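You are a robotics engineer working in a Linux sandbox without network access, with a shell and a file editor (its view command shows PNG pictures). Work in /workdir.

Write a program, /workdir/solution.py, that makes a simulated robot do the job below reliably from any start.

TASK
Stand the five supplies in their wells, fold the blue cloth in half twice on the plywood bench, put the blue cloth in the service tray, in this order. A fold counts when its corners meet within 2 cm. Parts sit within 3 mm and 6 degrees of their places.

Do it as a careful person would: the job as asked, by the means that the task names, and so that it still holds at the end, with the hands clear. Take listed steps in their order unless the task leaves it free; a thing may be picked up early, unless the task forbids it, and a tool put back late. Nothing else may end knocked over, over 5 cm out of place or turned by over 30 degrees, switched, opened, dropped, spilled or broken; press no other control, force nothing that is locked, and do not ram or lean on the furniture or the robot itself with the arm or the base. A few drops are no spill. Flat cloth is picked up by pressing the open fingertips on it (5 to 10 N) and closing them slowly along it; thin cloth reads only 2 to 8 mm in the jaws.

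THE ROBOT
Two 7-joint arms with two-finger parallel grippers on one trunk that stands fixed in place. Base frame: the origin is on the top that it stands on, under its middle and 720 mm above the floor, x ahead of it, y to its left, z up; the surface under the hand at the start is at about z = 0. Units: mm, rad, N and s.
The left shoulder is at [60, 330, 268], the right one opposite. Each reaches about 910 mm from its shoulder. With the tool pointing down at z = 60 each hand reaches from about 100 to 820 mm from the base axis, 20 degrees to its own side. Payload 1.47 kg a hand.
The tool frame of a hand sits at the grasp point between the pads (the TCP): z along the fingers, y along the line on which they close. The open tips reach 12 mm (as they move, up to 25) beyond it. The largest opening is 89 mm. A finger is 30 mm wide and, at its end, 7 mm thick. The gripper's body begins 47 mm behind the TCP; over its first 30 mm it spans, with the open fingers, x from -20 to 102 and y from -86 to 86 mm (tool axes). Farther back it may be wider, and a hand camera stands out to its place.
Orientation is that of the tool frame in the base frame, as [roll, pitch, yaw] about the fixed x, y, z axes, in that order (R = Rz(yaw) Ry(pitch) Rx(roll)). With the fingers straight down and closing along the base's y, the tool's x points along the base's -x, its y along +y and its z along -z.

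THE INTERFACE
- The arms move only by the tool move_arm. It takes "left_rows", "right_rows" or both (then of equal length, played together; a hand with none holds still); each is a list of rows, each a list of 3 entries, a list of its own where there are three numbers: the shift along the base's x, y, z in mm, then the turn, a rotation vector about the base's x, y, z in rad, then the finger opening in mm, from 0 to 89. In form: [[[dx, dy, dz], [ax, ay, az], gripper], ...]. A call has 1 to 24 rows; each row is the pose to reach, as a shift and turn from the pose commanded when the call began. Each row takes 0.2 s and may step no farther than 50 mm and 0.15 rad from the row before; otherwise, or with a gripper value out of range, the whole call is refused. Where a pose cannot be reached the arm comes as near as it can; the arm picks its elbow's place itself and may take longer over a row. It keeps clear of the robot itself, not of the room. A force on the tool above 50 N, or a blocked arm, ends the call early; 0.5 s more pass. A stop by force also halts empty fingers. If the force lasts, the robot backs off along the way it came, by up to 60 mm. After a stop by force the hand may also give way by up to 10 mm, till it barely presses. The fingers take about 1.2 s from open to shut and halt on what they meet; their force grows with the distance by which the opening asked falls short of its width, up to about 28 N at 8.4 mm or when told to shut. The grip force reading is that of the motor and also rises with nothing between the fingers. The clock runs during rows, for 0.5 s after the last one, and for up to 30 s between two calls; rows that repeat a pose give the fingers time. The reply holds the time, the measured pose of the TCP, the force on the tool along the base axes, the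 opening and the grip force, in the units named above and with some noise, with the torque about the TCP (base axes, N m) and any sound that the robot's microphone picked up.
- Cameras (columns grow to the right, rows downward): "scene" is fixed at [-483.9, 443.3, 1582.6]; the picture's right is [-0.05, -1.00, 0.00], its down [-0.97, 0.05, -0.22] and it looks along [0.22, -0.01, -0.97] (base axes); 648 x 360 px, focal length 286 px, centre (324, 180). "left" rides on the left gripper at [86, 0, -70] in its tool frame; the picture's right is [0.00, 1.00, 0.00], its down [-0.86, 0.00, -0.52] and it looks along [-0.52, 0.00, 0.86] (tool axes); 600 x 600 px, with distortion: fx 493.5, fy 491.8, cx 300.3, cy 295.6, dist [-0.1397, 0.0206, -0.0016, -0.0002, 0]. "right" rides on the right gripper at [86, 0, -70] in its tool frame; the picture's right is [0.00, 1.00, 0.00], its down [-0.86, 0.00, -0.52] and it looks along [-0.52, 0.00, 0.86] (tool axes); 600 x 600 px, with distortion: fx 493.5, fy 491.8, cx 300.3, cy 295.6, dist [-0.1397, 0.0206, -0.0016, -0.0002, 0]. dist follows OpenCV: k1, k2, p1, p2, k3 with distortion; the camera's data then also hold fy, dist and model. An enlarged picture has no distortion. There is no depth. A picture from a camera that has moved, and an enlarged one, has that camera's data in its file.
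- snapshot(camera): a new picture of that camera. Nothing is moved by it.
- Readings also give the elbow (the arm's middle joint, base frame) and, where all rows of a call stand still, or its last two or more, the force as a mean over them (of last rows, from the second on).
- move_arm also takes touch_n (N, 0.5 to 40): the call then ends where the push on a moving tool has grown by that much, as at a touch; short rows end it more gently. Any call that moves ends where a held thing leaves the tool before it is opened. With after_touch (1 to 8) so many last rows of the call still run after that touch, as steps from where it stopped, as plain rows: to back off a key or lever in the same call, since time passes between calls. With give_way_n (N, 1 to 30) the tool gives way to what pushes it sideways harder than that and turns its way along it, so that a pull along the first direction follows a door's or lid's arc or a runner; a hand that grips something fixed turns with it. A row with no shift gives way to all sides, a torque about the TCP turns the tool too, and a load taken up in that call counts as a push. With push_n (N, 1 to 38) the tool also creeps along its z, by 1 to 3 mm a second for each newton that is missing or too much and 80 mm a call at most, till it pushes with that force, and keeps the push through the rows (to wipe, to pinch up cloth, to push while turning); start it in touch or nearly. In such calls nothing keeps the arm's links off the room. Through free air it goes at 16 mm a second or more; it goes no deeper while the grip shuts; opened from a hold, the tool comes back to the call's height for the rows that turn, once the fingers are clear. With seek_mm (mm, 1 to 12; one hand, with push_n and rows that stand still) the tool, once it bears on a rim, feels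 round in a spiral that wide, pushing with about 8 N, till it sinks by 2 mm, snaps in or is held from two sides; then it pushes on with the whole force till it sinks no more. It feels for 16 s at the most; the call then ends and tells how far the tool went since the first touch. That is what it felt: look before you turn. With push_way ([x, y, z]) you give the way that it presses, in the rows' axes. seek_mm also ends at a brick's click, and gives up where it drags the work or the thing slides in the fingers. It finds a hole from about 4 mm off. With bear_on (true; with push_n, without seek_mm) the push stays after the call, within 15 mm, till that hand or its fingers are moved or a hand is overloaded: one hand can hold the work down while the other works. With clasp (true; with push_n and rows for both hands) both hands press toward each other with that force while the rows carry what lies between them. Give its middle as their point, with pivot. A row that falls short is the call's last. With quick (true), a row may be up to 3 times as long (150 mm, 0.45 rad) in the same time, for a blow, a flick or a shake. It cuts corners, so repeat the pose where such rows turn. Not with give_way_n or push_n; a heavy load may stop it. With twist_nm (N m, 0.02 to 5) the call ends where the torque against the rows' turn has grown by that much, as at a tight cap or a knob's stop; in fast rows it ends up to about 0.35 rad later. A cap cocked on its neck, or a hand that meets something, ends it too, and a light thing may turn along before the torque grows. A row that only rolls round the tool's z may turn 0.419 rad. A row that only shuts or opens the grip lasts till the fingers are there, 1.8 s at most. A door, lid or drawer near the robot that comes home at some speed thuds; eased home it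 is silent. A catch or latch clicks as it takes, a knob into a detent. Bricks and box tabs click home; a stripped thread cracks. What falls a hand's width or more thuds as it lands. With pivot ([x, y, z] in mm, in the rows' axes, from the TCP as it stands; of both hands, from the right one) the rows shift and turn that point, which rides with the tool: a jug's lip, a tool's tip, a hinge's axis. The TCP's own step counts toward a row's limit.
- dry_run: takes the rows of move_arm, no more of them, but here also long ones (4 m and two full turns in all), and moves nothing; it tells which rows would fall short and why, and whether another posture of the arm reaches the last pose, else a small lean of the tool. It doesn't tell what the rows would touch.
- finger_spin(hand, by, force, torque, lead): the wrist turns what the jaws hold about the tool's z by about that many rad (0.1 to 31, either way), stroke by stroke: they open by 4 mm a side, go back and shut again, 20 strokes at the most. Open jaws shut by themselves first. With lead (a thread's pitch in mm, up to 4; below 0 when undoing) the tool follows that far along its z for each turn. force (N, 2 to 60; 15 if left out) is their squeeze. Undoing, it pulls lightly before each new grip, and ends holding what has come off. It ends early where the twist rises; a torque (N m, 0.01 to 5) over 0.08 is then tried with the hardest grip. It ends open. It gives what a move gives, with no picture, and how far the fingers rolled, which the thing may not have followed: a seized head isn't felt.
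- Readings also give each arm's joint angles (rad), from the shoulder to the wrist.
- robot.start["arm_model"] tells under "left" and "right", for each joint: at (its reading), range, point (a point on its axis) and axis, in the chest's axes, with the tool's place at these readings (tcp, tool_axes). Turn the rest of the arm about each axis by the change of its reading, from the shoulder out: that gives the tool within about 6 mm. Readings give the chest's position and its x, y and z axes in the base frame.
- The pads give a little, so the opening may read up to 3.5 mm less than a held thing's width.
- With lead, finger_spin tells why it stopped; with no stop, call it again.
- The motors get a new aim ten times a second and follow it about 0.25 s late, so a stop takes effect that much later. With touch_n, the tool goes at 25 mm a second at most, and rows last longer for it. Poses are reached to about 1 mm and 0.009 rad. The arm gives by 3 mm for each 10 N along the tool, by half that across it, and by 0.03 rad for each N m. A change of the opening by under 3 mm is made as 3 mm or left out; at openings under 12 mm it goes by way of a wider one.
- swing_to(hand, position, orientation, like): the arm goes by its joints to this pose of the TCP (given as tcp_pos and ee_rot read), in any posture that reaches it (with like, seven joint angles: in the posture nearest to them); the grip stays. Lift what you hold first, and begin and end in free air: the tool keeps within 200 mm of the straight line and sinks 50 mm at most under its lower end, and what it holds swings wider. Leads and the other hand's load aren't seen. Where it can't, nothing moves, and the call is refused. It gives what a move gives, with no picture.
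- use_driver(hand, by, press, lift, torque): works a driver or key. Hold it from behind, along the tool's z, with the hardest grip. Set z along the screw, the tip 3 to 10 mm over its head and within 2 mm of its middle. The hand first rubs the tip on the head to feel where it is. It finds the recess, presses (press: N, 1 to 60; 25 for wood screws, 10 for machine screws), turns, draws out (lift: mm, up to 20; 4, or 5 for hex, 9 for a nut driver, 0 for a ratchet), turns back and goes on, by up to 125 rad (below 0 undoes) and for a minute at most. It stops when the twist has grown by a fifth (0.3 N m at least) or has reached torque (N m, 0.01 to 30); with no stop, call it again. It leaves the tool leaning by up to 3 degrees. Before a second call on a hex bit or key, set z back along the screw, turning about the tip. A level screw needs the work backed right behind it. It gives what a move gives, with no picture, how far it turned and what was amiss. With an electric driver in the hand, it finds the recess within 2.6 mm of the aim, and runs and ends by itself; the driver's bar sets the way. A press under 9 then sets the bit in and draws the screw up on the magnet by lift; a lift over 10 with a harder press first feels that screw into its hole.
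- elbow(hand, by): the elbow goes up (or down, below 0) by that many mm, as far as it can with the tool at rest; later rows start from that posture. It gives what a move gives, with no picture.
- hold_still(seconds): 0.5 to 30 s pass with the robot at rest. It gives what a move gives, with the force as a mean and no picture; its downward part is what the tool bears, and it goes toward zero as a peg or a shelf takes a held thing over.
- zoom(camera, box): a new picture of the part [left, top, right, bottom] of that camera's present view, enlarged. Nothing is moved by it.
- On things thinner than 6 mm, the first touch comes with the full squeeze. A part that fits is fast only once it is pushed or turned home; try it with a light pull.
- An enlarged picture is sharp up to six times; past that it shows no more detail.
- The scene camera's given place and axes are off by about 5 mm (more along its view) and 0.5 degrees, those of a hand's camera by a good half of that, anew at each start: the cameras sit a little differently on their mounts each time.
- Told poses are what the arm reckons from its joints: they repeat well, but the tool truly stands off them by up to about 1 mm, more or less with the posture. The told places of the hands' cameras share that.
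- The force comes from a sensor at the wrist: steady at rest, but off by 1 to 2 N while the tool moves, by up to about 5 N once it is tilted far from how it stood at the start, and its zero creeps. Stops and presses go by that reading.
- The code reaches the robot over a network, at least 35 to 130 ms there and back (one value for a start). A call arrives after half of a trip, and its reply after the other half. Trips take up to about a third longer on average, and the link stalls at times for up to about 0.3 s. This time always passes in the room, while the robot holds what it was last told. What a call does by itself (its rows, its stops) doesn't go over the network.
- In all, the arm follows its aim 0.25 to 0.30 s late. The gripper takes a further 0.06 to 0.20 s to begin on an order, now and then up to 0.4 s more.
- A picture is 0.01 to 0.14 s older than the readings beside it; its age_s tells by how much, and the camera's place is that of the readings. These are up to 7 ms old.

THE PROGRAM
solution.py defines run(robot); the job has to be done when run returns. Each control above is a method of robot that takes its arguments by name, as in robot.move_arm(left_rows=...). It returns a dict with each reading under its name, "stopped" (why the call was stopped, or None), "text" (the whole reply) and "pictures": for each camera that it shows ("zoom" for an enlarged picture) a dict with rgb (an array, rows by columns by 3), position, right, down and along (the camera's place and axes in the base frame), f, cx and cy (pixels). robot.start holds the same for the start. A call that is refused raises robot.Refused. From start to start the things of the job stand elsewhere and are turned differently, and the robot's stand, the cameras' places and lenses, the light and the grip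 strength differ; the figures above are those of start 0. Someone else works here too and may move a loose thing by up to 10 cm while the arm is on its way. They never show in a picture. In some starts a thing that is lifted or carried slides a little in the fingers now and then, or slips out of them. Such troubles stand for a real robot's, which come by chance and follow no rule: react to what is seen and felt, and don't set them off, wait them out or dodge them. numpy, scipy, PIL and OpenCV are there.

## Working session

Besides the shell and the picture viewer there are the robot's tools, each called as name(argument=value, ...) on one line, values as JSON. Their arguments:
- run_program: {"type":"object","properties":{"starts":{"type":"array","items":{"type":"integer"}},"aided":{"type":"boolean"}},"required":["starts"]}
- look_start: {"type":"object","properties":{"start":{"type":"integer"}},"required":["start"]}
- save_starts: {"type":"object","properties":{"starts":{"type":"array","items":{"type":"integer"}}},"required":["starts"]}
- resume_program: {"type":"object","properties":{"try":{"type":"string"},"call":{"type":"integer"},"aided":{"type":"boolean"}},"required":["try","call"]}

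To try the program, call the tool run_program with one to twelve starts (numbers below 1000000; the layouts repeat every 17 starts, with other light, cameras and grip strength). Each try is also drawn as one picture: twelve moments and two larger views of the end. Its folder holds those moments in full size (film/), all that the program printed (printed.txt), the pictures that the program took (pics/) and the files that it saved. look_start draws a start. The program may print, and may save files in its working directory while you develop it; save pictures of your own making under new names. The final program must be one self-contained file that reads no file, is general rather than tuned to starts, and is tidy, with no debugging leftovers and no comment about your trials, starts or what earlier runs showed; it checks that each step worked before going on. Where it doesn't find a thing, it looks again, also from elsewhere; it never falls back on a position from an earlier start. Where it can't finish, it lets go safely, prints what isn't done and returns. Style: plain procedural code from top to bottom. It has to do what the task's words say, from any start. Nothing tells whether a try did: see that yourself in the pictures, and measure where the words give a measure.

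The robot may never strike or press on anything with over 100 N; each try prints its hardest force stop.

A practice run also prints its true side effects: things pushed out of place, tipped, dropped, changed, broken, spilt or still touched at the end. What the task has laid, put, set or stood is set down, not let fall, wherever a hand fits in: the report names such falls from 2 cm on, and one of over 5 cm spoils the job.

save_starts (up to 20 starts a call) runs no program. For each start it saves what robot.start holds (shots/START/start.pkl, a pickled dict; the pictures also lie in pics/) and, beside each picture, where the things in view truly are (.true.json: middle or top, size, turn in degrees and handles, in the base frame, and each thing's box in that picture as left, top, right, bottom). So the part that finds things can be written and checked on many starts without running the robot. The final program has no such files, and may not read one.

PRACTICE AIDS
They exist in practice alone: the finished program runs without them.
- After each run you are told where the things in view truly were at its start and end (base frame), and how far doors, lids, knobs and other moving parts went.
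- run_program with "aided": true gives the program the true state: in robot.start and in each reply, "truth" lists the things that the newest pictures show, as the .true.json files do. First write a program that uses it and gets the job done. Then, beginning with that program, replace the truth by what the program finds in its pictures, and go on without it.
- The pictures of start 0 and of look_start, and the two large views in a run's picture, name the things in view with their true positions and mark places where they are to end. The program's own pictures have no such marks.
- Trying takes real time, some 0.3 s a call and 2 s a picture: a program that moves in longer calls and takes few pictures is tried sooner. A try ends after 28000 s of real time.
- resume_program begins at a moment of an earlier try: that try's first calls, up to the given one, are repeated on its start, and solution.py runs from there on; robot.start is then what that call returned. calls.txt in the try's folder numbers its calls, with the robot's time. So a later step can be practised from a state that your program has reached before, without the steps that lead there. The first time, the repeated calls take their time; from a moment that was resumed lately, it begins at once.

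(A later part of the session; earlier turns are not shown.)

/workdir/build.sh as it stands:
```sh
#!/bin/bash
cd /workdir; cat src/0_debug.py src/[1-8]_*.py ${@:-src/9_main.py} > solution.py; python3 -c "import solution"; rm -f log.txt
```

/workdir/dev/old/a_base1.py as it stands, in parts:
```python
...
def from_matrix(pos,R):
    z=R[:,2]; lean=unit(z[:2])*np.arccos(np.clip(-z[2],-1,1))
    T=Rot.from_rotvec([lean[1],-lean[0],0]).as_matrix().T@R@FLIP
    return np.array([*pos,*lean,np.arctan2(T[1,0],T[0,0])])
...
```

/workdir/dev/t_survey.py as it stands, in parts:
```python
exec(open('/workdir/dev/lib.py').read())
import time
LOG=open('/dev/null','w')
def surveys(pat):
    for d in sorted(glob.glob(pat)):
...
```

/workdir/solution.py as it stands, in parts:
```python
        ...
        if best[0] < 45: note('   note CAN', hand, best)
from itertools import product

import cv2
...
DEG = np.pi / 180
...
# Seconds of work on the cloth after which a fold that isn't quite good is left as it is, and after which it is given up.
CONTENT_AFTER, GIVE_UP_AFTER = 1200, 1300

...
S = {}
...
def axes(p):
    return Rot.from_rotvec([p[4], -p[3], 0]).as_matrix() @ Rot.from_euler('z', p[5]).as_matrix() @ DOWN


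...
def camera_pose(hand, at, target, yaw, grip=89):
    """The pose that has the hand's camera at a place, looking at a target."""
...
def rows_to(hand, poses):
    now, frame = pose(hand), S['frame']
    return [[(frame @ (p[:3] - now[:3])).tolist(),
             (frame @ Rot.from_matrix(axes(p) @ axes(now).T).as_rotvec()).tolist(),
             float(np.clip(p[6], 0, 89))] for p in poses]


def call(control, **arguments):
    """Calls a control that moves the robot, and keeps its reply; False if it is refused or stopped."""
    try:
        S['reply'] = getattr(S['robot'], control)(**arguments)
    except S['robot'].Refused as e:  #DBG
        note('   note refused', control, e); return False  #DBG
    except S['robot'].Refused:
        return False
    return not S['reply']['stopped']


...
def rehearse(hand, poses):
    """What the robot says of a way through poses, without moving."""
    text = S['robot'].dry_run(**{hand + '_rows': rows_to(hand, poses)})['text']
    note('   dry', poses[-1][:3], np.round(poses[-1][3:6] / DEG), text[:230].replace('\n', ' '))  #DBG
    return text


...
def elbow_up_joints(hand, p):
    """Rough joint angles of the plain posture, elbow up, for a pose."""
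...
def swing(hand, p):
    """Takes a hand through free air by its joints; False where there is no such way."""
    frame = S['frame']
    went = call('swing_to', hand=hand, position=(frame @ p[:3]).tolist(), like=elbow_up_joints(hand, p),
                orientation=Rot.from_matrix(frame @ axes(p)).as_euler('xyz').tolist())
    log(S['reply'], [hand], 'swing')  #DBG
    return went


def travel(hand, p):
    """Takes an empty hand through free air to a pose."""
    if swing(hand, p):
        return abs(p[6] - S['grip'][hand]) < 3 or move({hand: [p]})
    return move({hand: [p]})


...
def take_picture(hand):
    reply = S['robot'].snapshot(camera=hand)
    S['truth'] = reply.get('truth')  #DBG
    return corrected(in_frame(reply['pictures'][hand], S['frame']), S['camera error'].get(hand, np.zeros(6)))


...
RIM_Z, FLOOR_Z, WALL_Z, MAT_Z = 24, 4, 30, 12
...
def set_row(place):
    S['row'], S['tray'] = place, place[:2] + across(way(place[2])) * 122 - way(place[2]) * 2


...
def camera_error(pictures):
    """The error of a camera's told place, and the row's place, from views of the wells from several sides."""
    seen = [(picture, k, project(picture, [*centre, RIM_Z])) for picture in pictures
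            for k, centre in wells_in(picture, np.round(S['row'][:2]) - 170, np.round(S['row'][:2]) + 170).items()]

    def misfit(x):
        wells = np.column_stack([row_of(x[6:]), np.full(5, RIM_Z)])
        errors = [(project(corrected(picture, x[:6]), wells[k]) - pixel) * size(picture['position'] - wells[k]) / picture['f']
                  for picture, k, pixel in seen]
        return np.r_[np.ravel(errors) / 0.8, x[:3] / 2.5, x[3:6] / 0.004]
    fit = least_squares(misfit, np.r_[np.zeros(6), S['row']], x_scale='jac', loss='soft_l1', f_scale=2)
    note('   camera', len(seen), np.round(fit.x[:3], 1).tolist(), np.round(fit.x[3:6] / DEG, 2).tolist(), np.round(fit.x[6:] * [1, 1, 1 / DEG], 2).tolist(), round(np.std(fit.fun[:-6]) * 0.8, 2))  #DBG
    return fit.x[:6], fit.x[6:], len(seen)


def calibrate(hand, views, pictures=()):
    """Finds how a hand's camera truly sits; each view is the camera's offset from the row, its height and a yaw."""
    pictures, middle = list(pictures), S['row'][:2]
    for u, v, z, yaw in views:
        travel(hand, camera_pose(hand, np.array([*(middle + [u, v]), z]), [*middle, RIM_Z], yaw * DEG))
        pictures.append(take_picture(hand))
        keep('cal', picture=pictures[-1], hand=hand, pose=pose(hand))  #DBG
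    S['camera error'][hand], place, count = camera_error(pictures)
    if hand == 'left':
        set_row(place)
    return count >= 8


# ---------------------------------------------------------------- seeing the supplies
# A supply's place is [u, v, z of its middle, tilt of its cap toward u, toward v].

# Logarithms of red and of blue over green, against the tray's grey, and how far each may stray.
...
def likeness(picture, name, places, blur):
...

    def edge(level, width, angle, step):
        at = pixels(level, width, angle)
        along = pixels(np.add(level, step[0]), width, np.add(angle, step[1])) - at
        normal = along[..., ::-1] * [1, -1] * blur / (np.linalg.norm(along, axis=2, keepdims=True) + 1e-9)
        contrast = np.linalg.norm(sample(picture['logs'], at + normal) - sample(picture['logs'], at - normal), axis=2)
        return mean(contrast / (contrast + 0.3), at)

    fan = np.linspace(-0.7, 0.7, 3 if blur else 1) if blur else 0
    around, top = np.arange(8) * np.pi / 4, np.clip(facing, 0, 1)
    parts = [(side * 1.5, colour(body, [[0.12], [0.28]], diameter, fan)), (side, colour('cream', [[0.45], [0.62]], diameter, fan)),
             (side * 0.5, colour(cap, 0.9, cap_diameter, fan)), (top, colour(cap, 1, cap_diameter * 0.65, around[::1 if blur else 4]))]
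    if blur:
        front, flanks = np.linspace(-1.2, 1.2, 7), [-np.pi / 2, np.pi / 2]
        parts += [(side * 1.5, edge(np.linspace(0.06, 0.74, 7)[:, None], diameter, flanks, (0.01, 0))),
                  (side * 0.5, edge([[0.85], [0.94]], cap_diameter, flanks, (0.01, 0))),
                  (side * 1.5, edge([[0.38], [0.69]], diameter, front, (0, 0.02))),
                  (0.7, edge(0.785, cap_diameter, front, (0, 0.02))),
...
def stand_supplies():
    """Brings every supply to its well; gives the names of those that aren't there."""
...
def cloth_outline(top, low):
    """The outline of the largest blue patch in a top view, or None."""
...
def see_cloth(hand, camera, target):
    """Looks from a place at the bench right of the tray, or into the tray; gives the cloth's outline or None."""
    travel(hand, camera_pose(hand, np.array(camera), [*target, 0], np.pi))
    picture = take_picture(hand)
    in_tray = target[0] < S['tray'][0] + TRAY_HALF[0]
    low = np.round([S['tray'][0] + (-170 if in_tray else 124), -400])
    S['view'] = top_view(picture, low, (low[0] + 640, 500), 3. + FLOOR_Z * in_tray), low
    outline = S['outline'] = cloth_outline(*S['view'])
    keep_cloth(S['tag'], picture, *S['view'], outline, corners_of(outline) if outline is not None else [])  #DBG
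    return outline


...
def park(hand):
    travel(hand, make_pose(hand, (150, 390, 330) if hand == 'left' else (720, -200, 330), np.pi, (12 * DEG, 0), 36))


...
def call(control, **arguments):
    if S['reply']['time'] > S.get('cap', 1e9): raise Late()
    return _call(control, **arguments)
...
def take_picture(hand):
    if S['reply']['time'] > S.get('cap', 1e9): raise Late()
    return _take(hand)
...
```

```bash
cd /workdir; sed -n 1251,1700p /tmp/clean.py; grep -n -i -B3 -A3 'stop' runs/118_start135/log.txt | cut -c1-200 | grep -i -B3 -A3 'force' | head -40
```

```text
    return (front, back) if reached and 256 < size(front[0] - back[0]) < 350 else None


def smooth_corner(corner, inward, layers, crimp):
    """Strokes a corner outward and presses it flat; a crimp across it, which needs the hand upright, takes out its curl too."""
    yaw = heading(across(inward) * -np.sign(across(inward)[0]))
    width, inside = (26, 32) if crimp and in_reach('right', make_pose('right', (*(corner + inward * 25), 28), yaw)) else (0, 16)

    def at(further, z):
        p = leaning('right', (*(corner + inward * (inside + further)), 0), [0, 0, tip_length(width)], yaw, grip=width)
        return shifted(p, up=z - tip_height(p))
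    travel('right', at(55, 70))
    move({'right': [at(55, 6.3 * layers - 1), at(2, 3.3 * layers + 2), at(0, layers + 3)]}, step=10)
    press({'right': [pose('right')] * 7}, 6)
    if width:
        press({'right': [shifted(pose('right'), grip=w) for w in closing(width)]}, 6)
        move({'right': [shifted(pose('right'), up=2, grip=w) for w in (0, 0, 12, 18, 18, 18)]})
    move({'right': [shifted(pose('right'), up=z) for z in (10, 60)]})


# ---------------------------------------------------------------- folding the cloth

# How far from an edge the inner fingers press to scoop it up, and by how many degrees the hands are rolled; for three tries.
SCOOPS = ((28, 1.2), (34, 1.5), (40, 1.0))
# The way of the held edge onto the far one: distance before it, height, degrees that the fingers point forward.
LANDING = ((90, 93, 22), (55, 58, 20), (20, 28, 15), (-10, 12, 5), (-10, 7, 0))
# The way of the closed corner into the tray, which leaves the square in line with it: place from its middle, height, degrees of heading.
WAY_IN = ((100, 66, 65, 93), (40, 72, 62, 90), (-45, 72, 50, 93), (-72, 50, 40, 102), (-68, -35, 20, 127), (-65, -62, 11, 135))


def holding(hand, at, z, angle, lean, roll):
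    """The pose that has a held edge at a place, leaning along it and rolled about it; it leans further outward if its reach needs that."""
    outward = unit(at - shoulder(hand)) @ np.array([way(angle), across(way(angle))]).T
    for extra in np.arange(70) * DEG:
        turns = [-lean - outward[0] * extra, roll + outward[1] * extra, angle]
        R = Rot.from_euler('yxz', turns).as_matrix() @ axes([0, 0, 0, 0, 0, np.pi])
        p = pose_with(hand, [*at, z] - R @ S['hold'][hand], R)
        p[2] += max(0, 2 - tip_height(p))
        if in_reach(hand, p):
            break
    return p


def about_finger(p, side, width, roll=0.):
    """The pose with another opening, and rolled toward the other finger, that keeps the fingertip on one side where it is."""
    sign = np.sign(axes(p)[:2, 1] @ side)
    tip = p[:3] + axes(p) @ [0, sign * max(p[6], 5) / 2, tip_length(p[6])]
    R = Rot.from_rotvec(axes(p)[:, 0] * -sign * roll).as_matrix() @ axes(p)
    lean, yaw = lean_and_yaw(R)
    at = tip - R @ [0, sign * max(width, 5) / 2, tip_length(width)]
    return np.array([*at, *lean, p[5] + (yaw - p[5] + np.pi) % (2 * np.pi) - np.pi, width])


def scoop_pose(hand, at, along, least, width):
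    """Open fingers across an edge, leaning along it, with their lowest corners on the bench at a place."""
    for lean in np.arange(least, 46, 2) * DEG:
        p = make_pose(hand, (*at, 0), heading(-along), along * lean, width)
        p[:3] -= axes(p) @ [-np.clip(60 * lean, -13, 13), 0, tip_length(width)]
        p[2] -= tip_height(p)
        if in_reach(hand, p):
            break
    return p


def lies_bare(hand, at, inward):
    """Whether the hand's camera sees no cloth on the bench just inside a place on the former edge."""
    s, d = np.meshgrid(np.arange(-8, 9), np.arange(9, 21))
    points = at + s[..., None] * across(inward) + d[..., None] * inward
    picture = take_picture(hand)
    share = np.mean(blueness_of(colours_at(picture, np.dstack([points, np.ones(s.shape)]))) > 0.1)
    return share < 0.4


def open_out(hands, inward, width=38):
    """Lets go of a held edge: the outer fingers move off it, then the hands rise."""
    move({hand: [about_finger(pose(hand), inward, min(w, width)) for w in (12, 20, 28, 38, 38)] for hand in hands})
    move({hand: [shifted(pose(hand), up=z) for z in (10, 45)] + [backed_off(shifted(pose(hand), up=45), 50)] for hand in hands})


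def scoop(poses, inward, roll):
    """Presses the inner fingers on the cloth and sweeps its edge up to them with the outer ones, which a roll brings down to the bench."""
    for hand in reversed(poses):
        travel(hand, backed_off(shifted(poses[hand], up=60), 60))
    press_down({hand: about_finger(p, inward, p[6], roll * DEG) for hand, p in poses.items()}, 7)
    press({hand: [about_finger(pose(hand), inward, width) for width in closing(p[6])] for hand, p in poses.items()}, 7)
    for hand in poses:
        note_hold(hand)


def take_edge(a, b, grips, depth, roll):
    """Scoops up all layers of the edge from corner a to corner b; a grip is a distance from its middle and a least lean along it."""
    along, middle = unit(b - a), (a + b) / 2
    inward, width = -across(along), depth + 5
    places = {hand: middle + along * offset for hand, (offset, _) in grips.items()}
    poses = {hand: scoop_pose(hand, places[hand] + inward * (depth - width / 2), along, least, width) for hand, (_, least) in grips.items()}
    scoop(poses, inward, roll)
    S['edge grips'] = {hand: ((held_at(hand)[:2] - middle) @ along + np.sign(grips[hand][0]), p[3:5] @ along) for hand, p in poses.items()}
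    S['held depth'] = np.mean([(held_at(hand)[:2] - middle) @ inward for hand in poses])
    move({hand: [shifted(pose(hand), inward * by, up) for by, up in ((0, 14), (12, 34))] for hand in poses})
    if all([lies_bare(hand, places[hand], inward) and holds_cloth(hand) for hand in poses]):
        return True
    carry_edge([(middle + inward * (S['held depth'] - 2), 6, 0)], heading(along))
    open_out(HANDS, inward)
    return False


def carry_edge(stops, angle=0., step=40):
    """Takes the held edge through stops (place of the hold's middle, height, degrees that the fingers point outward); False if a hand has lost it."""
    along = way(angle)
    move({hand: [holding(hand, middle + along * offset, z, angle, lean, roll * DEG) for middle, z, roll in stops]
          for hand, (offset, lean) in S['edge grips'].items()}, step=step)
    return all(map(holds_cloth, S['edge grips']))


def land_edge(a, b):
    """Lays the held edge forward on the one from corner a to corner b, and lets go."""
    ahead = across(unit(b - a))
    goal = (a + b) / 2 - ahead * S['held depth']
    carry_edge([(goal - ahead * back, z, roll) for back, z, roll in LANDING], heading(b - a), 14)
    open_out(HANDS, -ahead)


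def fold_forward(middle, allowed):
    """Hangs the held cloth over the bench's front edge, drags it back onto the bench and lays the held edge on the far one.

    Where more than is allowed is missing of a far corner, the cloth is laid down unfolded."""
    origin = np.array([S['work'][0] + 155 + SIDE / 2, S['edge']])
    seen = [None]
    if (carry_edge([(middle - V * 96, 220, 0), (origin - V * 100, 340, 0)])
            and carry_edge([(origin + V * v, z, 0) for v, z in ((32, 340), (32, 55), (-200, 55), (-297, 135))])
            and carry_edge([(origin - V * 228, 135, 22)], step=30)):
        seen = [corner_ahead(hand, V) for hand in HANDS]
    if None not in seen:
        (a, gap_a), (b, gap_b) = seen
        if max(gap_a, gap_b, 1.5 * abs(size(b - a) - 331.5)) < allowed:
            land_edge(a + [1, -2], b + [1, -8])
            return True
    carry_edge([(origin + [u, v], z, 0) for u, v, z in ((10, -297, 135), (25, -292, 60), (25, -280, 7))], step=25)
    open_out(HANDS, V)
    return False


def rectangle_at(centre, sides):
    """Looks down at the folded cloth; gives its corners if it has about a width and a depth, else None."""
    outline = look_at_cloth(centre, 250 + max(sides) / 2)
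    if outline is None:
        return None
    corners = corners_of(outline)
    return corners if np.all(abs(sides_of(corners) - [*sides, *sides]) < 30) else None


def finish_fold(centre, sides, free, slack):
    """Smooths the free corners of a fold; gives all its corners, or None where its outline shows that the layers don't meet."""
    corners = rectangle_at(centre, sides)
    if corners is None:
        return None
    for k in free:
        smooth_corner(corners[k], unit(unit(corners[k - 1] - corners[k]) + unit(corners[k - 3] - corners[k])), 4 // len(free), len(free) == 1)
    corners = rectangle_at(centre, sides)
    if corners is None:
        return None
    misfit = max(*(sides_of(corners) - [*sides, *sides]), *[gap_at(S['outline'], corners[k]) for k in free])
    return corners if misfit < slack or not within(CONTENT_AFTER) else None


def spread(flat):
    """Spreads the cloth, which lies flat or in a heap; gives its outline and its front corners, or None."""
    relaid = 0
    while True:
        park('left')
        outline = view_of_bench()
        if outline is None:
            return None
        if 'edge' not in S:
            S['edge'] = front_edge()
            S['work'] = np.array([max(S['tray'][0], 345), min(S['edge'], 368)])
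        corners = front_corners(outline) if S['missed scoops'] < 4 else None
        if corners is not None:
            return outline, *corners
        if not within(GIVE_UP_AFTER):
            return None
        S['missed scoops'] = 0
        half_open = area_of(outline) > 0.55 * SIDE**2
        ends = left_edge(outline) if half_open and relaid < 2 else None
        if ends is not None:
            taken = take_tip('left', ends[0]) and take_tip('right', ends[1])
            flat, relaid = leave_lying(not taken or lay_out_wide(False)), relaid + 1
        elif flat and not half_open:
            tumble(outline)
            flat = False
        else:
            flat, relaid = shake_out(outline), 0


def fold_first(flat):
    """Spreads the cloth and folds it in half; gives the corners of the strip, or None.

    The front left corner ends on top of both folds. Where it curls up, the cloth is first turned end for end."""
    smoothed, turns, S['missed scoops'] = False, 0, 0
    while turns < 6:
        found = spread(flat)
        if found is None:
            return None
        (outline, a, b), flat = found, True
        bent = [corner for corner in (a, b) if gap_at(outline, corner) > 12]
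        if bent and not smoothed:
            for corner in bent:
                smooth_corner(corner, unit(unit(a + b - 2 * corner) - across(unit(b - a))), 1, True)
            smoothed = True
            continue
        curled = turns == 0 and (smoothed or gap_at(outline, a) > 3.5)
        apart = size(b - a) / 2 - 38
        if not take_edge(a, b, {'left': (-apart, 8), 'right': (apart, 0)}, *SCOOPS[S['missed scoops'] % 3]):
            S['missed scoops'] += 1
        elif fold_forward((a + b) / 2, 0 if curled else 14 + 4 * turns):
            park('left')
            return rectangle_at(np.array([S['work'][0] + 323, S['edge'] - 150]), (SIDE, SIDE / 2))
        else:
            smoothed, turns = False, turns + 1
    return None


def carry_corner(stops):
    """Takes the right hand's pinch through stops (place, height, degrees of its heading); False if it is lost."""
    move({'right': [holding('right', at, z, angle * DEG, 0, 0) for at, z, angle in stops]}, step=16)
    return holds_cloth('right')


def slide(middle, yaw, shift, turn):
    """Presses on the folded cloth with open fingers, and slides and turns it on the bench."""
    travel('right', make_pose('right', (*middle, 104), yaw, (0, 0), 89))
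    press_down({'right': make_pose('right', (*middle, 17), yaw)}, 4)
    p, rows = pose('right'), int(np.clip(max(size(shift) / 8, abs(turn) / 0.06), 12, 24))
    press({'right': [p + np.array([shift[0] * s**(1 + abs(turn)**2 / 2.5), shift[1] * s, 0, 0, 0, turn * s, 0]) for s in np.arange(1, rows + 1) / rows]}, 4)
    move({'right': [shifted(pose('right'), up=60)]})


def pinch_ridge(poses):
    press_down(poses, 6)
    press({hand: [shifted(pose(hand), grip=width) for width in closing(p[6])] for hand, p in poses.items()}, 6)


def fold_second(corners, slack):
    """Turns the strip end-on, lifts it by its middle line so that its halves hang together, and drags it over the front edge onto the bench.

    The right hand's fingertips stand on the very edge of the lower layer, or they would take the upper one alone."""
    along, goal = unit(corners[0] - corners[1]), np.array([S['tray'][0] + 250, S['edge'] - 200])
    slide(corners.mean(0), heading(along) - 90 * DEG, goal - corners.mean(0), -90 * DEG - heading(along))
    corners = finish_fold(goal + V * 20, (SIDE / 2, SIDE + 4), (3, 0), slack + 2)
    if corners is None:
        return None
    along = across(unit(corners[2] + corners[3] - corners[0] - corners[1]))
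    middle = corners.mean(0) + across(along) * 4.5
    rim = (S['outline'][abs((S['outline'] - middle) @ across(along)) < 22] - middle) @ along
    poses = {'left': scoop_pose('left', middle + along * (np.median(rim[rim < 0]) + 10), along, 24, 36),
             'right': scoop_pose('right', middle + along * np.median(rim[rim > 0]), along, -11, 36)}
    for hand in reversed(poses):
        travel(hand, backed_off(shifted(poses[hand], up=60), 60))
    pinch_ridge(poses)
    for further, lean, width in ((0, -14, 50), (-3, -20, 56)):
        if opening('right') < 2.95:
            press({'right': [shifted(pose('right'), grip=w) for w in np.arange(12, 46, 3.5)]}, 6)
            pinch_ridge({'right': scoop_pose('right', middle + along * (np.median(rim[rim > 0]) + further), along, lean, width)})
    for hand in HANDS:
        note_hold(hand)
    S['edge grips'] = {hand: ((held_at(hand)[:2] - middle) @ along + side, poses[hand][3:5] @ along) for hand, side in zip(HANDS, (-1, 1))}
    hang = np.array([middle[0], S['edge'] + 35])
    if carry_edge([(middle, z, 0) for z in (16, 40, 200)], heading(along), 25) and carry_edge([(hang, 200, 0), (hang, 50, 0)], 0, 35):
        carry_edge([(hang - V * back, z, 0) for back, z in ((120, 45), (225, 30), (235, 7))], 0, 20)
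    open_out(HANDS, V)
    park('left')
    return finish_fold(hang - V * 155, (SIDE / 2, SIDE / 2), (0,), slack)


def draw_in(corners):
    """Turns the square so that its closed corner points at the tray, and draws it in by that corner; False if that fails."""
    line, start = way(5 * DEG), compartment() + [290, 68]
    corners = np.roll(corners, 2, 0)
    for depth, roll in ((34, 6), (40, 7), (30, 8)):
        turn = heading(line) - heading(corners[2] - corners[0])
        slide(corners.mean(0), 225 * DEG - turn / 2, start - corners.mean(0), turn)
        corners = rectangle_at(start - [10, 20], (SIDE / 2, SIDE / 2))
        if corners is None:
            return False
        corners = np.roll(corners, -np.argmin(corners @ line), 0)
        inward = unit(corners[2] - corners[0])
        scoop({'right': scoop_pose('right', corners[0] + inward * (depth / 2 - 2), across(inward), 0, depth + 4)}, inward, roll)
        at = held_at('right')[:2]
        if carry_corner([(at, 25, 95), (at - line * 10, 55, 95)]):
            carry_corner([(compartment() + [u, v], z, angle) for u, v, z, angle in WAY_IN])
            open_out(['right'], unit(U + V), 20)
            return True
        open_out(['right'], line)
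    return False


def stow(corners):
    """Puts the folded square in the tray; False if it isn't there folded. One that has come apart is taken out while there is time."""
    if not draw_in(corners):
        return False
    for offset in ((50, 60), (0, 110)):
        outline = see_cloth('right', (*(compartment() + offset), 340), compartment())
        if outline is not None:
            corners = corners_of(outline)
            if abs(sides_of(corners) - (SIDE / 2 - 10)).max() < 34 and abs(outline - compartment()).max() < COMPARTMENT_HALF + 28:
                return True
    if outline is not None and within(CONTENT_AFTER) and any(pinch_at('right', outline.mean(0) + [0, v], U, 40, 10) for v in (0, 20)):
        move({'right': [shifted(pose('right'), up=330)]})
        put_aside()
    return False


# ---------------------------------------------------------------- the job

def fold_and_stow():
    """Folds the cloth twice and puts it in the tray, beginning anew where a fold isn't good; False if that never works."""
    S['cloth begun'] = S['reply']['time']
    for attempt in range(8):
        corners = fold_first(attempt > 0)
        if corners is not None:
            corners = fold_second(corners, 10.5 + 2 * attempt)
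        if corners is not None and stow(corners):
            return True
    return False


def run(robot):
    S.clear()
    S.update({'robot': robot, 'reply': robot.start, 'frame': np.eye(3), 'hold': {}, 'camera error': {}, 'grip': dict.fromkeys(HANDS, 89.)})
    overview = find_tray()
    if overview is None:
        print('Nothing is done: the service tray was not found.')
        return
    travel('left', make_pose('left', (100, 330, 330), np.pi))
    calibrate('right', [(200, 260, 450, 250), (120, 100, 280, 350), (200, 200, 280, 180), (50, 110, 280, 110)])
    travel('right', make_pose('right', (720, -230, 330), np.pi))
    calibrate('left', [(0, 60, 250, 100), (0, 106, 240, 270), (0, 180, 200, 270)], [overview])
    missing = stand_supplies()
    stowed = fold_and_stow()
    park('right')
    seen = check_wells(SUPPLIES)
    park('left')
    undone = [f'the {name} is not seen in its well' for name in SUPPLIES if name not in seen]
    if not stowed:
        undone.append('the cloth does not lie folded in the tray')
    print('Not done: ' + '; '.join(undone) + '.' if undone else 'The job is done.')
251- 393.2  r [520.9 217.6  27.8] l[6.  0.7] y275 F[-0.3 -0.   7. ] w4.4 T[-14. -14. -10.] q[0.4, 0.3, -0.1, 2.3, -0.1, 0.5, -0.5]
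252-   note corner 4.4
253- 394.7  r [518.2 214.5  58. ] l[ 0.4 -0.5] y275 F[-0.1  0.4  0. ] w4.4 T[-28.  42. -10.] q[0.3, 0.3, -0.1, 2.2, 0.0, 0.6, -0.6]
254:    >> stopped in row 4 (right hand): the force on the tool passed its limit at 50 N (the readings are from after the stop); the commanded pose is now the measured one
255-   CLOTH way 395 [[704, 216, 4], [706, 214, 12], [701, 214, 12], [698, 216, 1]] [9, 4, 12, 7, 9, 14] 0.25 48.0
256-   note CAN right (23, 'paste jar', [255.0, 92.0, 33.0])
257- 400.3  r [250.6 147.1  48. ] l[-0.   0.2] y299 F[ 0.4  0.5 -0.2] w4.4 T[  0. -14. -30.] q[0.6, -0.1, 0.2, 2.7, 0.0, 0.5, -0.4]
```

```bash
cd /workdir; sed -n 240,275p runs/118_start135/log.txt | cut -c1-220; cat src/0_debug.py | head -60; grep -n 'DBG' src/[1-9]*.py | cut -c1-170
```

```text
 371.4  r [567.3 248.1  23.3] l[ 0.1 -0.2] y246 F[0. 0. 0.] w88.7 T[-7.  7. 10.] q[0.6, 0.6, -0.5, 2.0, 0.4, 0.7, -0.4]
 373.9  r [568.  249.1  15.9] l[0.2 0. ] y246 F[-0.6 -0.7  4. ] w88.7 T[-7.  7.  0.] q[0.6, 0.6, -0.4, 2.0, 0.4, 0.7, -0.4]
 377.0  r [610.2 223.9  15.7] l[0.3 0.5] y204 F[-1.2  0.4  4.9] w89.1 T[28. 28. 30.] q[0.6, 0.6, -0.6, 2.0, 0.5, 0.7, 0.1]
 378.1  r [610.  220.8  73.1] l[0.2 0.2] y204 F[-0.1 -0.4 -0.4] w88.7 T[49. -7.  0.] q[0.7, 0.5, -0.6, 2.0, 0.4, 0.8, 0.2]
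 380.5 swing r [562.6 202.2 230. ] l[30.9  0.2] y180 F[-0.1  0.1  0. ] w88.7 T[ -7.  -7. -10.] q[1.1, -0.1, -0.8, 2.2, -0.8, 0.9, 1.6]
   CLOTH ready 380 [[723, 235, 3], [725, 232, 12], [721, 232, 11], [717, 235, 1]] [10, 4, 11, 7, 9, 14] 0.26 19.0
   note sides ready [175. 172. 170. 171.] [2, 6, 2, 9] 29448
 384.1 swing r [505.2 213.6 144.4] l[ 0.2 -0.1] y275 F[-0.1 -0.1 -0.1] w88.7 T[14. 14.  0.] q[0.4, 0.1, -0.1, 2.2, 0.0, 0.9, -0.6]
 385.5  r [505.4 213.4 144.3] l[-0.   0.3] y275 F[ 0.1 -0.1  0.2] w38.0 T[  7.  35. -10.] q[0.4, 0.1, -0.1, 2.2, 0.0, 0.9, -0.6]
 387.2  r [502.8 213.9  29.2] l[5.8 0.4] y275 F[0.  0.  0.1] w38.0 T[-14.  14.   0.] q[0.4, 0.3, -0.1, 2.3, -0.1, 0.5, -0.5]
 389.7  r [503.5 214.3  26.7] l[5.6 0.5] y275 F[-1.5 -2.9  7.2] w38.4 T[-71. 156.  40.] q[0.4, 0.3, -0.1, 2.3, -0.1, 0.5, -0.5]
 393.2  r [520.9 217.6  27.8] l[6.  0.7] y275 F[-0.3 -0.   7. ] w4.4 T[-14. -14. -10.] q[0.4, 0.3, -0.1, 2.3, -0.1, 0.5, -0.5]
   note corner 4.4
 394.7  r [518.2 214.5  58. ] l[ 0.4 -0.5] y275 F[-0.1  0.4  0. ] w4.4 T[-28.  42. -10.] q[0.3, 0.3, -0.1, 2.2, 0.0, 0.6, -0.6]
    >> stopped in row 4 (right hand): the force on the tool passed its limit at 50 N (the readings are from after the stop); the commanded pose is now the measured one
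   CLOTH way 395 [[704, 216, 4], [706, 214, 12], [701, 214, 12], [698, 216, 1]] [9, 4, 12, 7, 9, 14] 0.25 48.0
   note CAN right (23, 'paste jar', [255.0, 92.0, 33.0])
 400.3  r [250.6 147.1  48. ] l[-0.   0.2] y299 F[ 0.4  0.5 -0.2] w4.4 T[  0. -14. -30.] q[0.6, -0.1, 0.2, 2.7, 0.0, 0.5, -0.4]
 401.9  r [254.6  94.4  35.3] l[-0.1  0.3] y315 F[0.1 2.5 3.5] w4.4 T[ 57. -14. -30.] q[0.7, -0.2, 0.2, 2.9, 0.1, 0.4, -0.8]
   CLOTH way 402 [[427, 198, 10], [426, 192, 21], [425, 193, 22], [426, 197, 8]] [13, 2, 14, 3, 13, 14] 0.25 26.0
   note CAN right (21, 'paste jar', [249.0, 89.0, 35.0])
 403.6  r [249.8  87.2  33.6] l[-0.3 -0.1] y315 F[0.4 0.2 0.6] w20.3 T[-0. 28.  0.] q[0.7, -0.2, 0.2, 2.9, 0.1, 0.4, -0.8]
   note CAN right (19, 'paste jar', [250.0, 87.0, 44.0])
 405.1  r [249.3  87.7 128. ] l[ 0.1 -0. ] y315 F[ 0.1  0.  -0.1] w20.3 T[-0. 28.  0.] q[0.7, -0.5, 0.2, 2.8, 0.1, 0.8, -0.8]
 409.0 swing r [317.3 197.5 243.6] l[23.  -9.7] y182 F[ 0.1 -0.1 -0.1] w20.3 T[ 7. 21. 10.] q[1.7, -0.2, -0.8, 2.1, -0.5, 1.4, 1.9]
 410.4  r [318.5 196.3 244.1] l[23.  -9.2] y182 F[ 0.1  0.1 -0.2] w88.7 T[-21.   7.   0.] q[1.7, -0.2, -0.8, 2.1, -0.5, 1.4, 1.9]
   CLOTH tray 410 [[427, 198, 10], [426, 192, 22], [425, 193, 22], [426, 197, 8]] [14, 2, 14, 3, 13, 15] 0.25 24.0
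   note in tray [[114.0, 44.0], [-53.0, 91.0], [-92.0, -82.0], [63.0, -116.0]] [174. 177. 159. 168.] [6, 3, 7, 7]
import pickle
import numpy as np
LOG = open('log.txt', 'a', buffering=1)
np.set_printoptions(precision=1, suppress=True, linewidth=200)
def note(*a): print(*a, file=LOG)
def log(r, hs, tag=''):
    for h in hs:
        p = pose(h)
        note(f"{r['time']:6.1f} {tag} {h[0]} {p[:3]} l{np.degrees(p[3:5]).round(1)} y{np.degrees(p[5]):.0f} F{S['frame'].T@r[h+'_wrist_force']} w{r[h+'_gripper_width']} T{(S['frame'].T@r[h+'_ft_torque']*1000).round()} q{np.round(r[h+'_joint angles'],1).tolist()}")
    std = ('time:', 'left_', 'right_', 'chest', 'left joints', 'right joints', 'stops so far')
    for l in r['text'].split('\n'):
        if not l.startswith(std): note('    >>', l)
def truth(name):
    for t in S.get('truth') or []:
        if t['name'] == name and 'centre' in t: return t
def true_corners(tag=''):
    t = truth('blue cloth')
    if not t: return None
    C = np.array(t['own_corners']) @ S['frame']
    d = [round(size(C[i] - C[j])) for i, j in ((0, 1), (1, 2), (2, 3), (3, 0), (0, 2), (1, 3))]
    note('   CLOTH', tag, round(S['reply']['time']), C.round().astype(int).tolist(), d, t['lies_open'], t['top_z']); return C
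def keep(tag, **what):
    S['n'] = S.get('n', 0) + 1
    file = f"K{S['n']:02d}_{tag}"
    pickle.dump(dict(what, truth=S.get('truth'), frame=S['frame'], tray=S.get('tray')), open(file + '.pkl', 'wb'))
    return file
def keep_cloth(tag, picture, top, low, outline, marks=()):
    C = true_corners(tag)
    name = keep(tag, picture=picture)
    im = np.ascontiguousarray(top[..., ::-1].astype(np.uint8))
    at = lambda p: tuple(int(x) for x in np.asarray(p)[:2] - low)
    if outline is not None: cv2.drawContours(im, [(outline - low).astype(np.int32)[:, None]], -1, (255, 255, 255), 1)
    for p in marks: cv2.circle(im, at(p), 7, (0, 255, 255), 1)
    for p in C if C is not None else []: cv2.circle(im, at(p), 4, (0, 0, 255), -1)
    cv2.imwrite(name + '.png', im[::-1])

def true_place(name):
    t = truth(name)
    return t and (np.array(t['centre']) @ S['frame'], t['tilt'])
def keep_marked(tag, picture, points):
    im = np.ascontiguousarray(picture['rgb'][..., ::-1])
    for q in np.nan_to_num(project(picture, points)).astype(int): cv2.circle(im, tuple(map(int, q)), 4, (0, 255, 255), 1)
    cv2.imwrite(keep(tag, picture=picture) + '.jpg', im)

def check_cans(rows):
    if 'edge' not in S: return
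    body = [[x, y, z] for z, xs, ys in ((24, (-15, 15), (-20, 20)), (-20, (-15, 15), (-55, 55)), (-47, (-20, 40, 102), (-86, -43, 0, 43, 86)), (-77, (-40, 40, 105), (-86, -43, 0, 43, 86)), (-130, (-50, 0, 50), (-50, 0, 50)), (-200, (-50, 0, 50), (-50, 0, 50))) for x in xs for y in ys if not (x > 50 and abs(y) > 50)]
    for hand, ps in rows.items():
        best = (999,)
        for p in ps:
            pts = p[:3] + np.array(body) @ axes(p).T
            for name, s in SUPPLIES.items():
                gap = np.maximum(np.linalg.norm(pts[:, :2] - well_of(name), axis=1) - s[0] / 2, pts[:, 2] - s[1] - 4).min()
                if gap < best[0]: best = (round(gap), name, p[:3].round().tolist())
        if best[0] < 45: note('   note CAN', hand, best)
src/1_motion.py:165:    except S['robot'].Refused as e:  #DBG
src/1_motion.py:166:        note('   note refused', control, e); return False  #DBG
src/1_motion.py:181:    check_cans(rows)  #DBG
src/1_motion.py:189:        log(S['reply'], paths)  #DBG
src/1_motion.py:198:    note('   dry', poses[-1][:3], np.round(poses[-1][3:6] / DEG), text[:230].replace('\n', ' '))  #DBG
src/1_motion.py:225:    log(S['reply'], [hand], 'swing')  #DBG
src/1_motion.py:251:    S['truth'] = reply.get('truth')  #DBG
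src/2_tray.py:41:    note('   row score', max(totals, default=0))  #DBG
src/2_tray.py:110:    note('   camera', len(seen), np.round(fit.x[:3], 1).tolist(), np.round(fit.x[3:6] / DEG, 2).tolist(), np.round(fit.x[6:] * [1, 1, 1 / DEG], 2).tolis
src/2_tray.py:120:        keep('cal', picture=pictures[-1], hand=hand, pose=pose(hand))  #DBG
src/3_see_supplies.py:157:        keep('survey', picture={k: v for k, v in pictures[-1].items() if k not in ('logs', 'tones', 'clear')}, grey=S['grey'])  #DBG
src/3_see_supplies.py:161:        note('   found', name, place, round(score, 2), true_place(name))  #DBG
src/3_see_supplies.py:170:    keep('close', picture=picture, grey=S['grey'], name=name, place=place)  #DBG
src/3_see_supplies.py:172:    note('   close', name, found, round(score, 2), true_place(name))  #DBG
src/4_supplies.py:236:        note('   gap', round(gap, 1))  #DBG
src/4_supplies.py:239:            note('   gap after seek', round(pose('left')[2] - seat[2], 1))  #DBG
src/4_supplies.py:255:    keep('wells', picture=picture, grey=S['grey'])  #DBG
src/4_supplies.py:261:    note('   wells', list(centres), S['row'] * [1, 1, 1 / DEG], [(name[:4], round(size(place[:2] - well_of(name)), 1), round(score, 2)) for name, (p
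src/4_supplies.py:285:        note('== ', name, place, round(S['reply']['time']))  #DBG
src/5_see_cloth.py:105:    note('   note spread?', round(size(b - a)), round(along[1], 2), round(area_of(outline) / SIDE**2, 2), round(fit_edge(outline, a, b)[2], 2),  #D
src/5_see_cloth.py:106:         round(unit(a - back_left) @ along, 2), round(unit(b - back_right) @ along, 2), round(gap_at(outline, a), 1), round(gap_at(outline, b), 1))
src/5_see_cloth.py:120:    keep_cloth(S['tag'], picture, *S['view'], outline, corners_of(outline) if outline is not None else [])  #DBG
src/5_see_cloth.py:149:    note('   note ahead', hand, tip, corner, round(gap_at(outline, corner), 1)); true_corners('ahead')  #DBG
src/5_see_cloth.py:150:    keep_marked('ahead_' + hand, picture, [[*tip, 1], [*corner, 1]])  #DBG
src/6_cloth.py:72:    note('   note pinched', hand, p[6], opening(hand))  #DBG
src/6_cloth.py:89:    note('   note clear poses', len(poses))  #DBG
src/6_cloth.py:119:    note('   note elbow', elbow, round((elbow[:2] - shoulder('right')) @ across(unit(wrist - shoulder('right')))))  #DBG
src/6_cloth.py:122:        log(S['reply'], ['right'], 'elbow'); note('   note elbow now', S['frame'].T @ S['reply']['right_elbow'])  #DBG
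src/6_cloth.py:155:        S['tag'] = 'trail'  #DBG
src/6_cloth.py:178:    note('   note span', round(size(line)), round(span), opening('left'), opening('right'))  #DBG
src/6_cloth.py:225:        S['tag'] = 'wide'  #DBG
src/7_fold.py:53:    note('   note bare', hand, round(share, 2), opening(hand)); true_corners('bare')  #DBG
src/7_fold.py:54:    keep_marked('bare_' + hand, picture, np.dstack([points, np.ones(s.shape)])[[0, 0, -1, -1], [0, -1, -1, 0]])  #DBG
src/7_fold.py:104:    take_picture('scene'); true_corners('placed')  #DBG
src/7_fold.py:134:    note('   note sides', S['tag'], sides_of(corners).round(), [round(gap_at(outline, c)) for c in corners], round(area_of(outline)))  #DBG
src/7_fold.py:140:    S['tag'] = 'rawstrip' if len(free) == 2 else 'rawsquare'  #DBG
src/7_fold.py:146:    S['tag'] = S['tag'][3:]  #DBG
src/7_fold.py:151:    note('   note misfit', S['tag'], round(misfit, 1))  #DBG
src/7_fold.py:160:        S['tag'] = 'bench'  #DBG
src/7_fold.py:175:        note('   note left edge', ends)  #DBG
src/7_fold.py:208:            S['tag'] = 'folded'  #DBG
src/7_fold.py:218:    take_picture('scene'); true_corners('way')  #DBG
src/7_fold.py:233:    keep('down', picture=take_picture('right'))  #DBG
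src/7_fold.py:235:    note('   note pinched napkin', opening('left'), opening('right'))  #DBG
src/7_fold.py:264:        take_picture('scene'); true_corners('way')  #DBG
src/7_fold.py:278:        S['tag'] = 'ready'  #DBG
src/7_fold.py:286:        note('   note corner', opening('right'))  #DBG
src/7_fold.py:300:        S['tag'] = 'tray'  #DBG
src/7_fold.py:304:            note('   note in tray', (corners - compartment()).round().tolist(), sides_of(corners).round(), [round(gap_at(outline, c)) for c in corners])
src/9_main.py:29:    note('== supplies', missing, round(S['reply']['time']), list(S['tries'].values()))  #DBG
src/9_main.py:33:    take_picture('scene'); true_corners('end')  #DBG
```

```bash
cd /workdir; grep -l 'passed its limit' runs/11[2-8]_start*/log.txt; grep -h -B2 'passed its limit' runs/11[2-8]_start*/log.txt | cut -c1-200; nproc; ls runs/118_start135 | head; tail -30 runs/118_start135/calls.txt | cut -c1-200
```

```text
runs/118_start135/log.txt
   note corner 4.4
 394.7  r [518.2 214.5  58. ] l[ 0.4 -0.5] y275 F[-0.1  0.4  0. ] w4.4 T[-28.  42. -10.] q[0.3, 0.3, -0.1, 2.2, 0.0, 0.6, -0.6]
    >> stopped in row 4 (right hand): the force on the tool passed its limit at 50 N (the readings are from after the stop); the commanded pose is now the measured one
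2
K01_cal.pkl
K02_cal.pkl
K03_cal.pkl
K04_cal.pkl
K05_cal.pkl
K06_cal.pkl
K07_cal.pkl
K08_cal.pkl
K09_bench.pkl
K09_bench.png
162 354.0 s move_arm
163 356.1 s move_arm
164 359.6 s move_arm
165 362.1 s move_arm
166 363.3 s move_arm
167 365.2 s swing_to
168 366.7 s move_arm
169 366.8 s snapshot
170 370.0 s swing_to
171 371.4 s move_arm
172 373.9 s move_arm
173 377.0 s move_arm
174 378.1 s move_arm
175 380.5 s swing_to
176 380.6 s snapshot
177 384.1 s swing_to
178 385.5 s move_arm
179 387.2 s move_arm
180 389.7 s move_arm
181 393.2 s move_arm
182 394.7 s move_arm
183 394.8 s snapshot
184 400.3 s move_arm
185 401.9 s move_arm
186 402.0 s snapshot
187 403.6 s move_arm
188 405.1 s move_arm
189 409.0 s swing_to
190 410.4 s move_arm
191 410.5 s snapshot
```

```bash
cd /workdir; grep -h '   camera' runs/11[5-8]_start*/log.txt | awk '{print $2}' | sort -n | uniq -c | head -4
cat src/[1-9]_*.py | grep -v '#DBG' > final.py
python3 - <<'EOF'
s = open('final.py').read()
def swap(a, b):
    global s
    assert s.count(a) == 1, (s.count(a), a)
    s = s.replace(a, b)
s = '''"""Stands five supplies in their wells, folds the blue cloth in half twice on the bench and puts it in the service tray.

The row of wells sets the bench frame and calibrates both hand cameras. The left hand brings each supply to its well,
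standing it up in the tray's compartment first if it lies. Both hands then spread the cloth and fold it twice, using the
bench's front edge to hang it over, and the right hand draws the square into the tray. Each step is checked by sight or feel.
"""
''' + s
swap('''    text = S['robot'].dry_run(**{hand + '_rows': rows_to(hand, poses)})['text']
    return text
''', '''    return S['robot'].dry_run(**{hand + '_rows': rows_to(hand, poses)})['text']
''')
swap('''    went = call('swing_to', hand=hand, position=(frame @ p[:3]).tolist(), like=elbow_up_joints(hand, p),
                orientation=Rot.from_matrix(frame @ axes(p)).as_euler('xyz').tolist())
    return went
''', '''    return call('swing_to', hand=hand, position=(frame @ p[:3]).tolist(), like=elbow_up_joints(hand, p),
                orientation=Rot.from_matrix(frame @ axes(p)).as_euler('xyz').tolist())
''')
swap('''    outline = S['outline'] = cloth_outline(*S['view'])
    return outline
''', '''    S['outline'] = cloth_outline(*S['view'])
    return S['outline']
''')
swap('\n\n\n\n# ------', '\n\n\n# ------')
swap('''    """Finds how a hand's camera truly sits; each view is the camera's offset from the row, its height and a yaw."""
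    pictures, middle = list(pictures), S['row'][:2]
    for u, v, z, yaw in views:
        travel(hand, camera_pose(hand, np.array([*(middle + [u, v]), z]), [*middle, RIM_Z], yaw * DEG))
        pictures.append(take_picture(hand))
    S['camera error'][hand], place, count = camera_error(pictures)
    if hand == 'left':
        set_row(place)
    return count >= 8
''', '''    """Finds how a hand's camera truly sits; each view is the camera's offset from the row, its height and a yaw.

    Where the views show too few wells, they are taken again from a little higher."""
    pictures, middle = list(pictures), S['row'][:2]
    for higher in (0, 40):
        for u, v, z, yaw in views:
            travel(hand, camera_pose(hand, np.array([*(middle + [u, v]), z + higher]), [*middle, RIM_Z], yaw * DEG))
            pictures.append(take_picture(hand))
        error, place, count = camera_error(pictures)
        if count >= 6:
            break
    S['camera error'][hand] = error
    if hand == 'left':
        set_row(place)
''')
swap('''    """The error of a camera's told place, and the row's place, from views of the wells from several sides."""''',
     '''    """The error of a camera's told place and the row's place, from views of the wells from several sides; also how many wells these show."""''')
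swap("    fan = np.linspace(-0.7, 0.7, 3 if blur else 1) if blur else 0\n", "    fan = np.linspace(-0.7, 0.7, 3) if blur else 0\n")
swap('''    missing = stand_supplies()
''', '''    missing = stand_supplies()
    if missing:
        park('left')
        print('Not done: ' + ', '.join(missing) + ' not in the wells; the cloth is neither folded nor in the tray.')
        return
''')
swap('CONTENT_AFTER, GIVE_UP_AFTER = 1200, 1300', 'CONTENT_AFTER, GIVE_UP_AFTER = 2200, 2600')
open('final.py', 'w').write(s)
b = s.replace('CONTENT_AFTER, GIVE_UP_AFTER = 2200, 2600', 'CONTENT_AFTER, GIVE_UP_AFTER = 1020, 1100')
b = b.replace('from itertools import product\n', 'import time\nfrom itertools import product\n')
b = b.replace('''False if it is refused or stopped."""
    try:''', '''False if it is refused or stopped."""
    if time.monotonic() > S['stop at']:
        raise TimeoutError
    try:''')
b = b.replace('def run(robot):\n    S.clear()\n', 'def do_job(robot):\n')
b += '''

def run(robot):
    S.clear()
    S['stop at'] = time.monotonic() + 7250
    try:
        do_job(robot)
    except TimeoutError:
        print('Not done: the time ran out before the cloth lay folded in the tray.')
'''
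open('solution.py', 'w').write(b)
EOF
diff final.py solution.py; python3 dev/undef.py solution.py; python3 dev/undef.py final.py; python3 -c "import solution, final; print('ok')"; grep -n "S\['tag'\]\|note(\|keep\|truth" final.py; tail -32 final.py
```

```text
      3 16
      4 17
     22 18
     34 19
6a7
> import time
24c25
< CONTENT_AFTER, GIVE_UP_AFTER = 2200, 2600
---
> CONTENT_AFTER, GIVE_UP_AFTER = 1020, 1100
168a170,171
>     if time.monotonic() > S['stop at']:
>         raise TimeoutError
1585,1586c1588
< def run(robot):
<     S.clear()
---
> def do_job(robot):
1608a1611,1619
> 
> 
> def run(robot):
>     S.clear()
>     S['stop at'] = time.monotonic() + 7250
>     try:
>         do_job(robot)
>     except TimeoutError:
>         print('Not done: the time ran out before the cloth lay folded in the tray.')
unused local now in rows_to
unused local frame in rows_to
unused local stops in move
unused local i in move
unused local d in move
unused local frame in in_frame
unused local shares in rough_wells
unused local picture in rim_centre
unused local radius in rim_centre
unused local wells in misfit
unused local a in with_tones
unused local b in with_tones
unused local name in agreement
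unused local places in agreement
unused local blur in agreement
unused local others in choose_grasp
unused local favoured in choose_grasp
unused local rim in carry
unused local lane in room
unused local along in lay_in_tray
unused local slant in put_in_well
unused local stages in check_wells
unused local outline in corner_near
unused local pairs in move_pairs
unused local outward in let_go
unused local p in let_go
unused local at in pinch_at
unused local along in pinch_at
unused local width in pinch_at
unused local yaws in lay_out_wide
unused local middle in lay_out_wide
unused local pair in lay_out_wide
unused local end in lay_out_wide
unused local ends in lay_out_wide
unused local hold in next_tip
unused local tips in left_edge
unused local inward in open_out
unused local width in open_out
unused local inward in scoop
unused local roll in scoop
unused local width in take_edge
unused local places in take_edge
unused local stops in carry_edge
unused local along in carry_edge
unused local offset in carry_edge
unused local lean in carry_edge
unused local goal in land_edge
unused local p in slide
unused local seen in do_job
unused ['run']
unused local now in rows_to
unused local frame in rows_to
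unused local stops in move
unused local i in move
unused local d in move
unused local frame in in_frame
unused local shares in rough_wells
unused local picture in rim_centre
unused local radius in rim_centre
unused local wells in misfit
unused local a in with_tones
unused local b in with_tones
unused local name in agreement
unused local places in agreement
unused local blur in agreement
unused local others in choose_grasp
unused local favoured in choose_grasp
unused local rim in carry
unused local lane in room
unused local along in lay_in_tray
unused local slant in put_in_well
unused local stages in check_wells
unused local outline in corner_near
unused local pairs in move_pairs
unused local outward in let_go
unused local p in let_go
unused local at in pinch_at
unused local along in pinch_at
unused local width in pinch_at
unused local yaws in lay_out_wide
unused local middle in lay_out_wide
unused local pair in lay_out_wide
unused local end in lay_out_wide
unused local ends in lay_out_wide
unused local hold in next_tip
unused local tips in left_edge
unused local inward in open_out
unused local width in open_out
unused local inward in scoop
unused local roll in scoop
unused local width in take_edge
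unused local places in take_edge
unused local stops in carry_edge
unused local along in carry_edge
unused local offset in carry_edge
unused local lean in carry_edge
unused local goal in land_edge
unused local p in slide
unused local seen in run
unused ['run']
ok
168:    """Calls a control that moves the robot, and keeps its reply; False if it is refused or stopped."""
446:    tilt = np.linalg.norm(places[..., 3:], axis=-1, keepdims=True)
467:    sight /= np.linalg.norm(sight, axis=1, keepdims=True)
468:    facing = np.sum(sight * axis, 1, keepdims=True)
480:        return np.mean(values * clear + 0.25 * (1 - clear), 1, keepdims=True)
489:        normal = along[..., ::-1] * [1, -1] * blur / (np.linalg.norm(along, axis=2, keepdims=True) + 1e-9)
794:    """The yaw and slant that keep the hand off the right arm's pedestal at a well, and that well within reach."""
1032:    """Goes through poses while pressing down; a hair's shift from row to row keeps each of them at its time."""
1060:    """The pose that has the pinched cloth at a place; the right wrist stays far enough out to keep its elbow off the wall."""
1090:    """Whether the hand, with its camera and wrist, keeps off the tray and the supplies in its wells."""
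1303:    """The pose with another opening, and rolled toward the other finger, that keeps the fingertip on one side where it is."""
        corners = fold_first(attempt > 0)
        if corners is not None:
            corners = fold_second(corners, 10.5 + 2 * attempt)
        if corners is not None and stow(corners):
            return True
    return False


def run(robot):
    S.clear()
    S.update({'robot': robot, 'reply': robot.start, 'frame': np.eye(3), 'hold': {}, 'camera error': {}, 'grip': dict.fromkeys(HANDS, 89.)})
    overview = find_tray()
    if overview is None:
        print('Nothing is done: the service tray was not found.')
        return
    travel('left', make_pose('left', (100, 330, 330), np.pi))
    calibrate('right', [(200, 260, 450, 250), (120, 100, 280, 350), (200, 200, 280, 180), (50, 110, 280, 110)])
    travel('right', make_pose('right', (720, -230, 330), np.pi))
    calibrate('left', [(0, 60, 250, 100), (0, 106, 240, 270), (0, 180, 200, 270)], [overview])
    missing = stand_supplies()
    if missing:
        park('left')
        print('Not done: ' + ', '.join(missing) + ' not in the wells; the cloth is neither folded nor in the tray.')
        return
    stowed = fold_and_stow()
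    park('right')
    seen = check_wells(SUPPLIES)
    park('left')
    undone = [f'the {name} is not seen in its well' for name in SUPPLIES if name not in seen]
    if not stowed:
        undone.append('the cloth does not lie folded in the tray')
    print('Not done: ' + '; '.join(undone) + '.' if undone else 'The job is done.')
```

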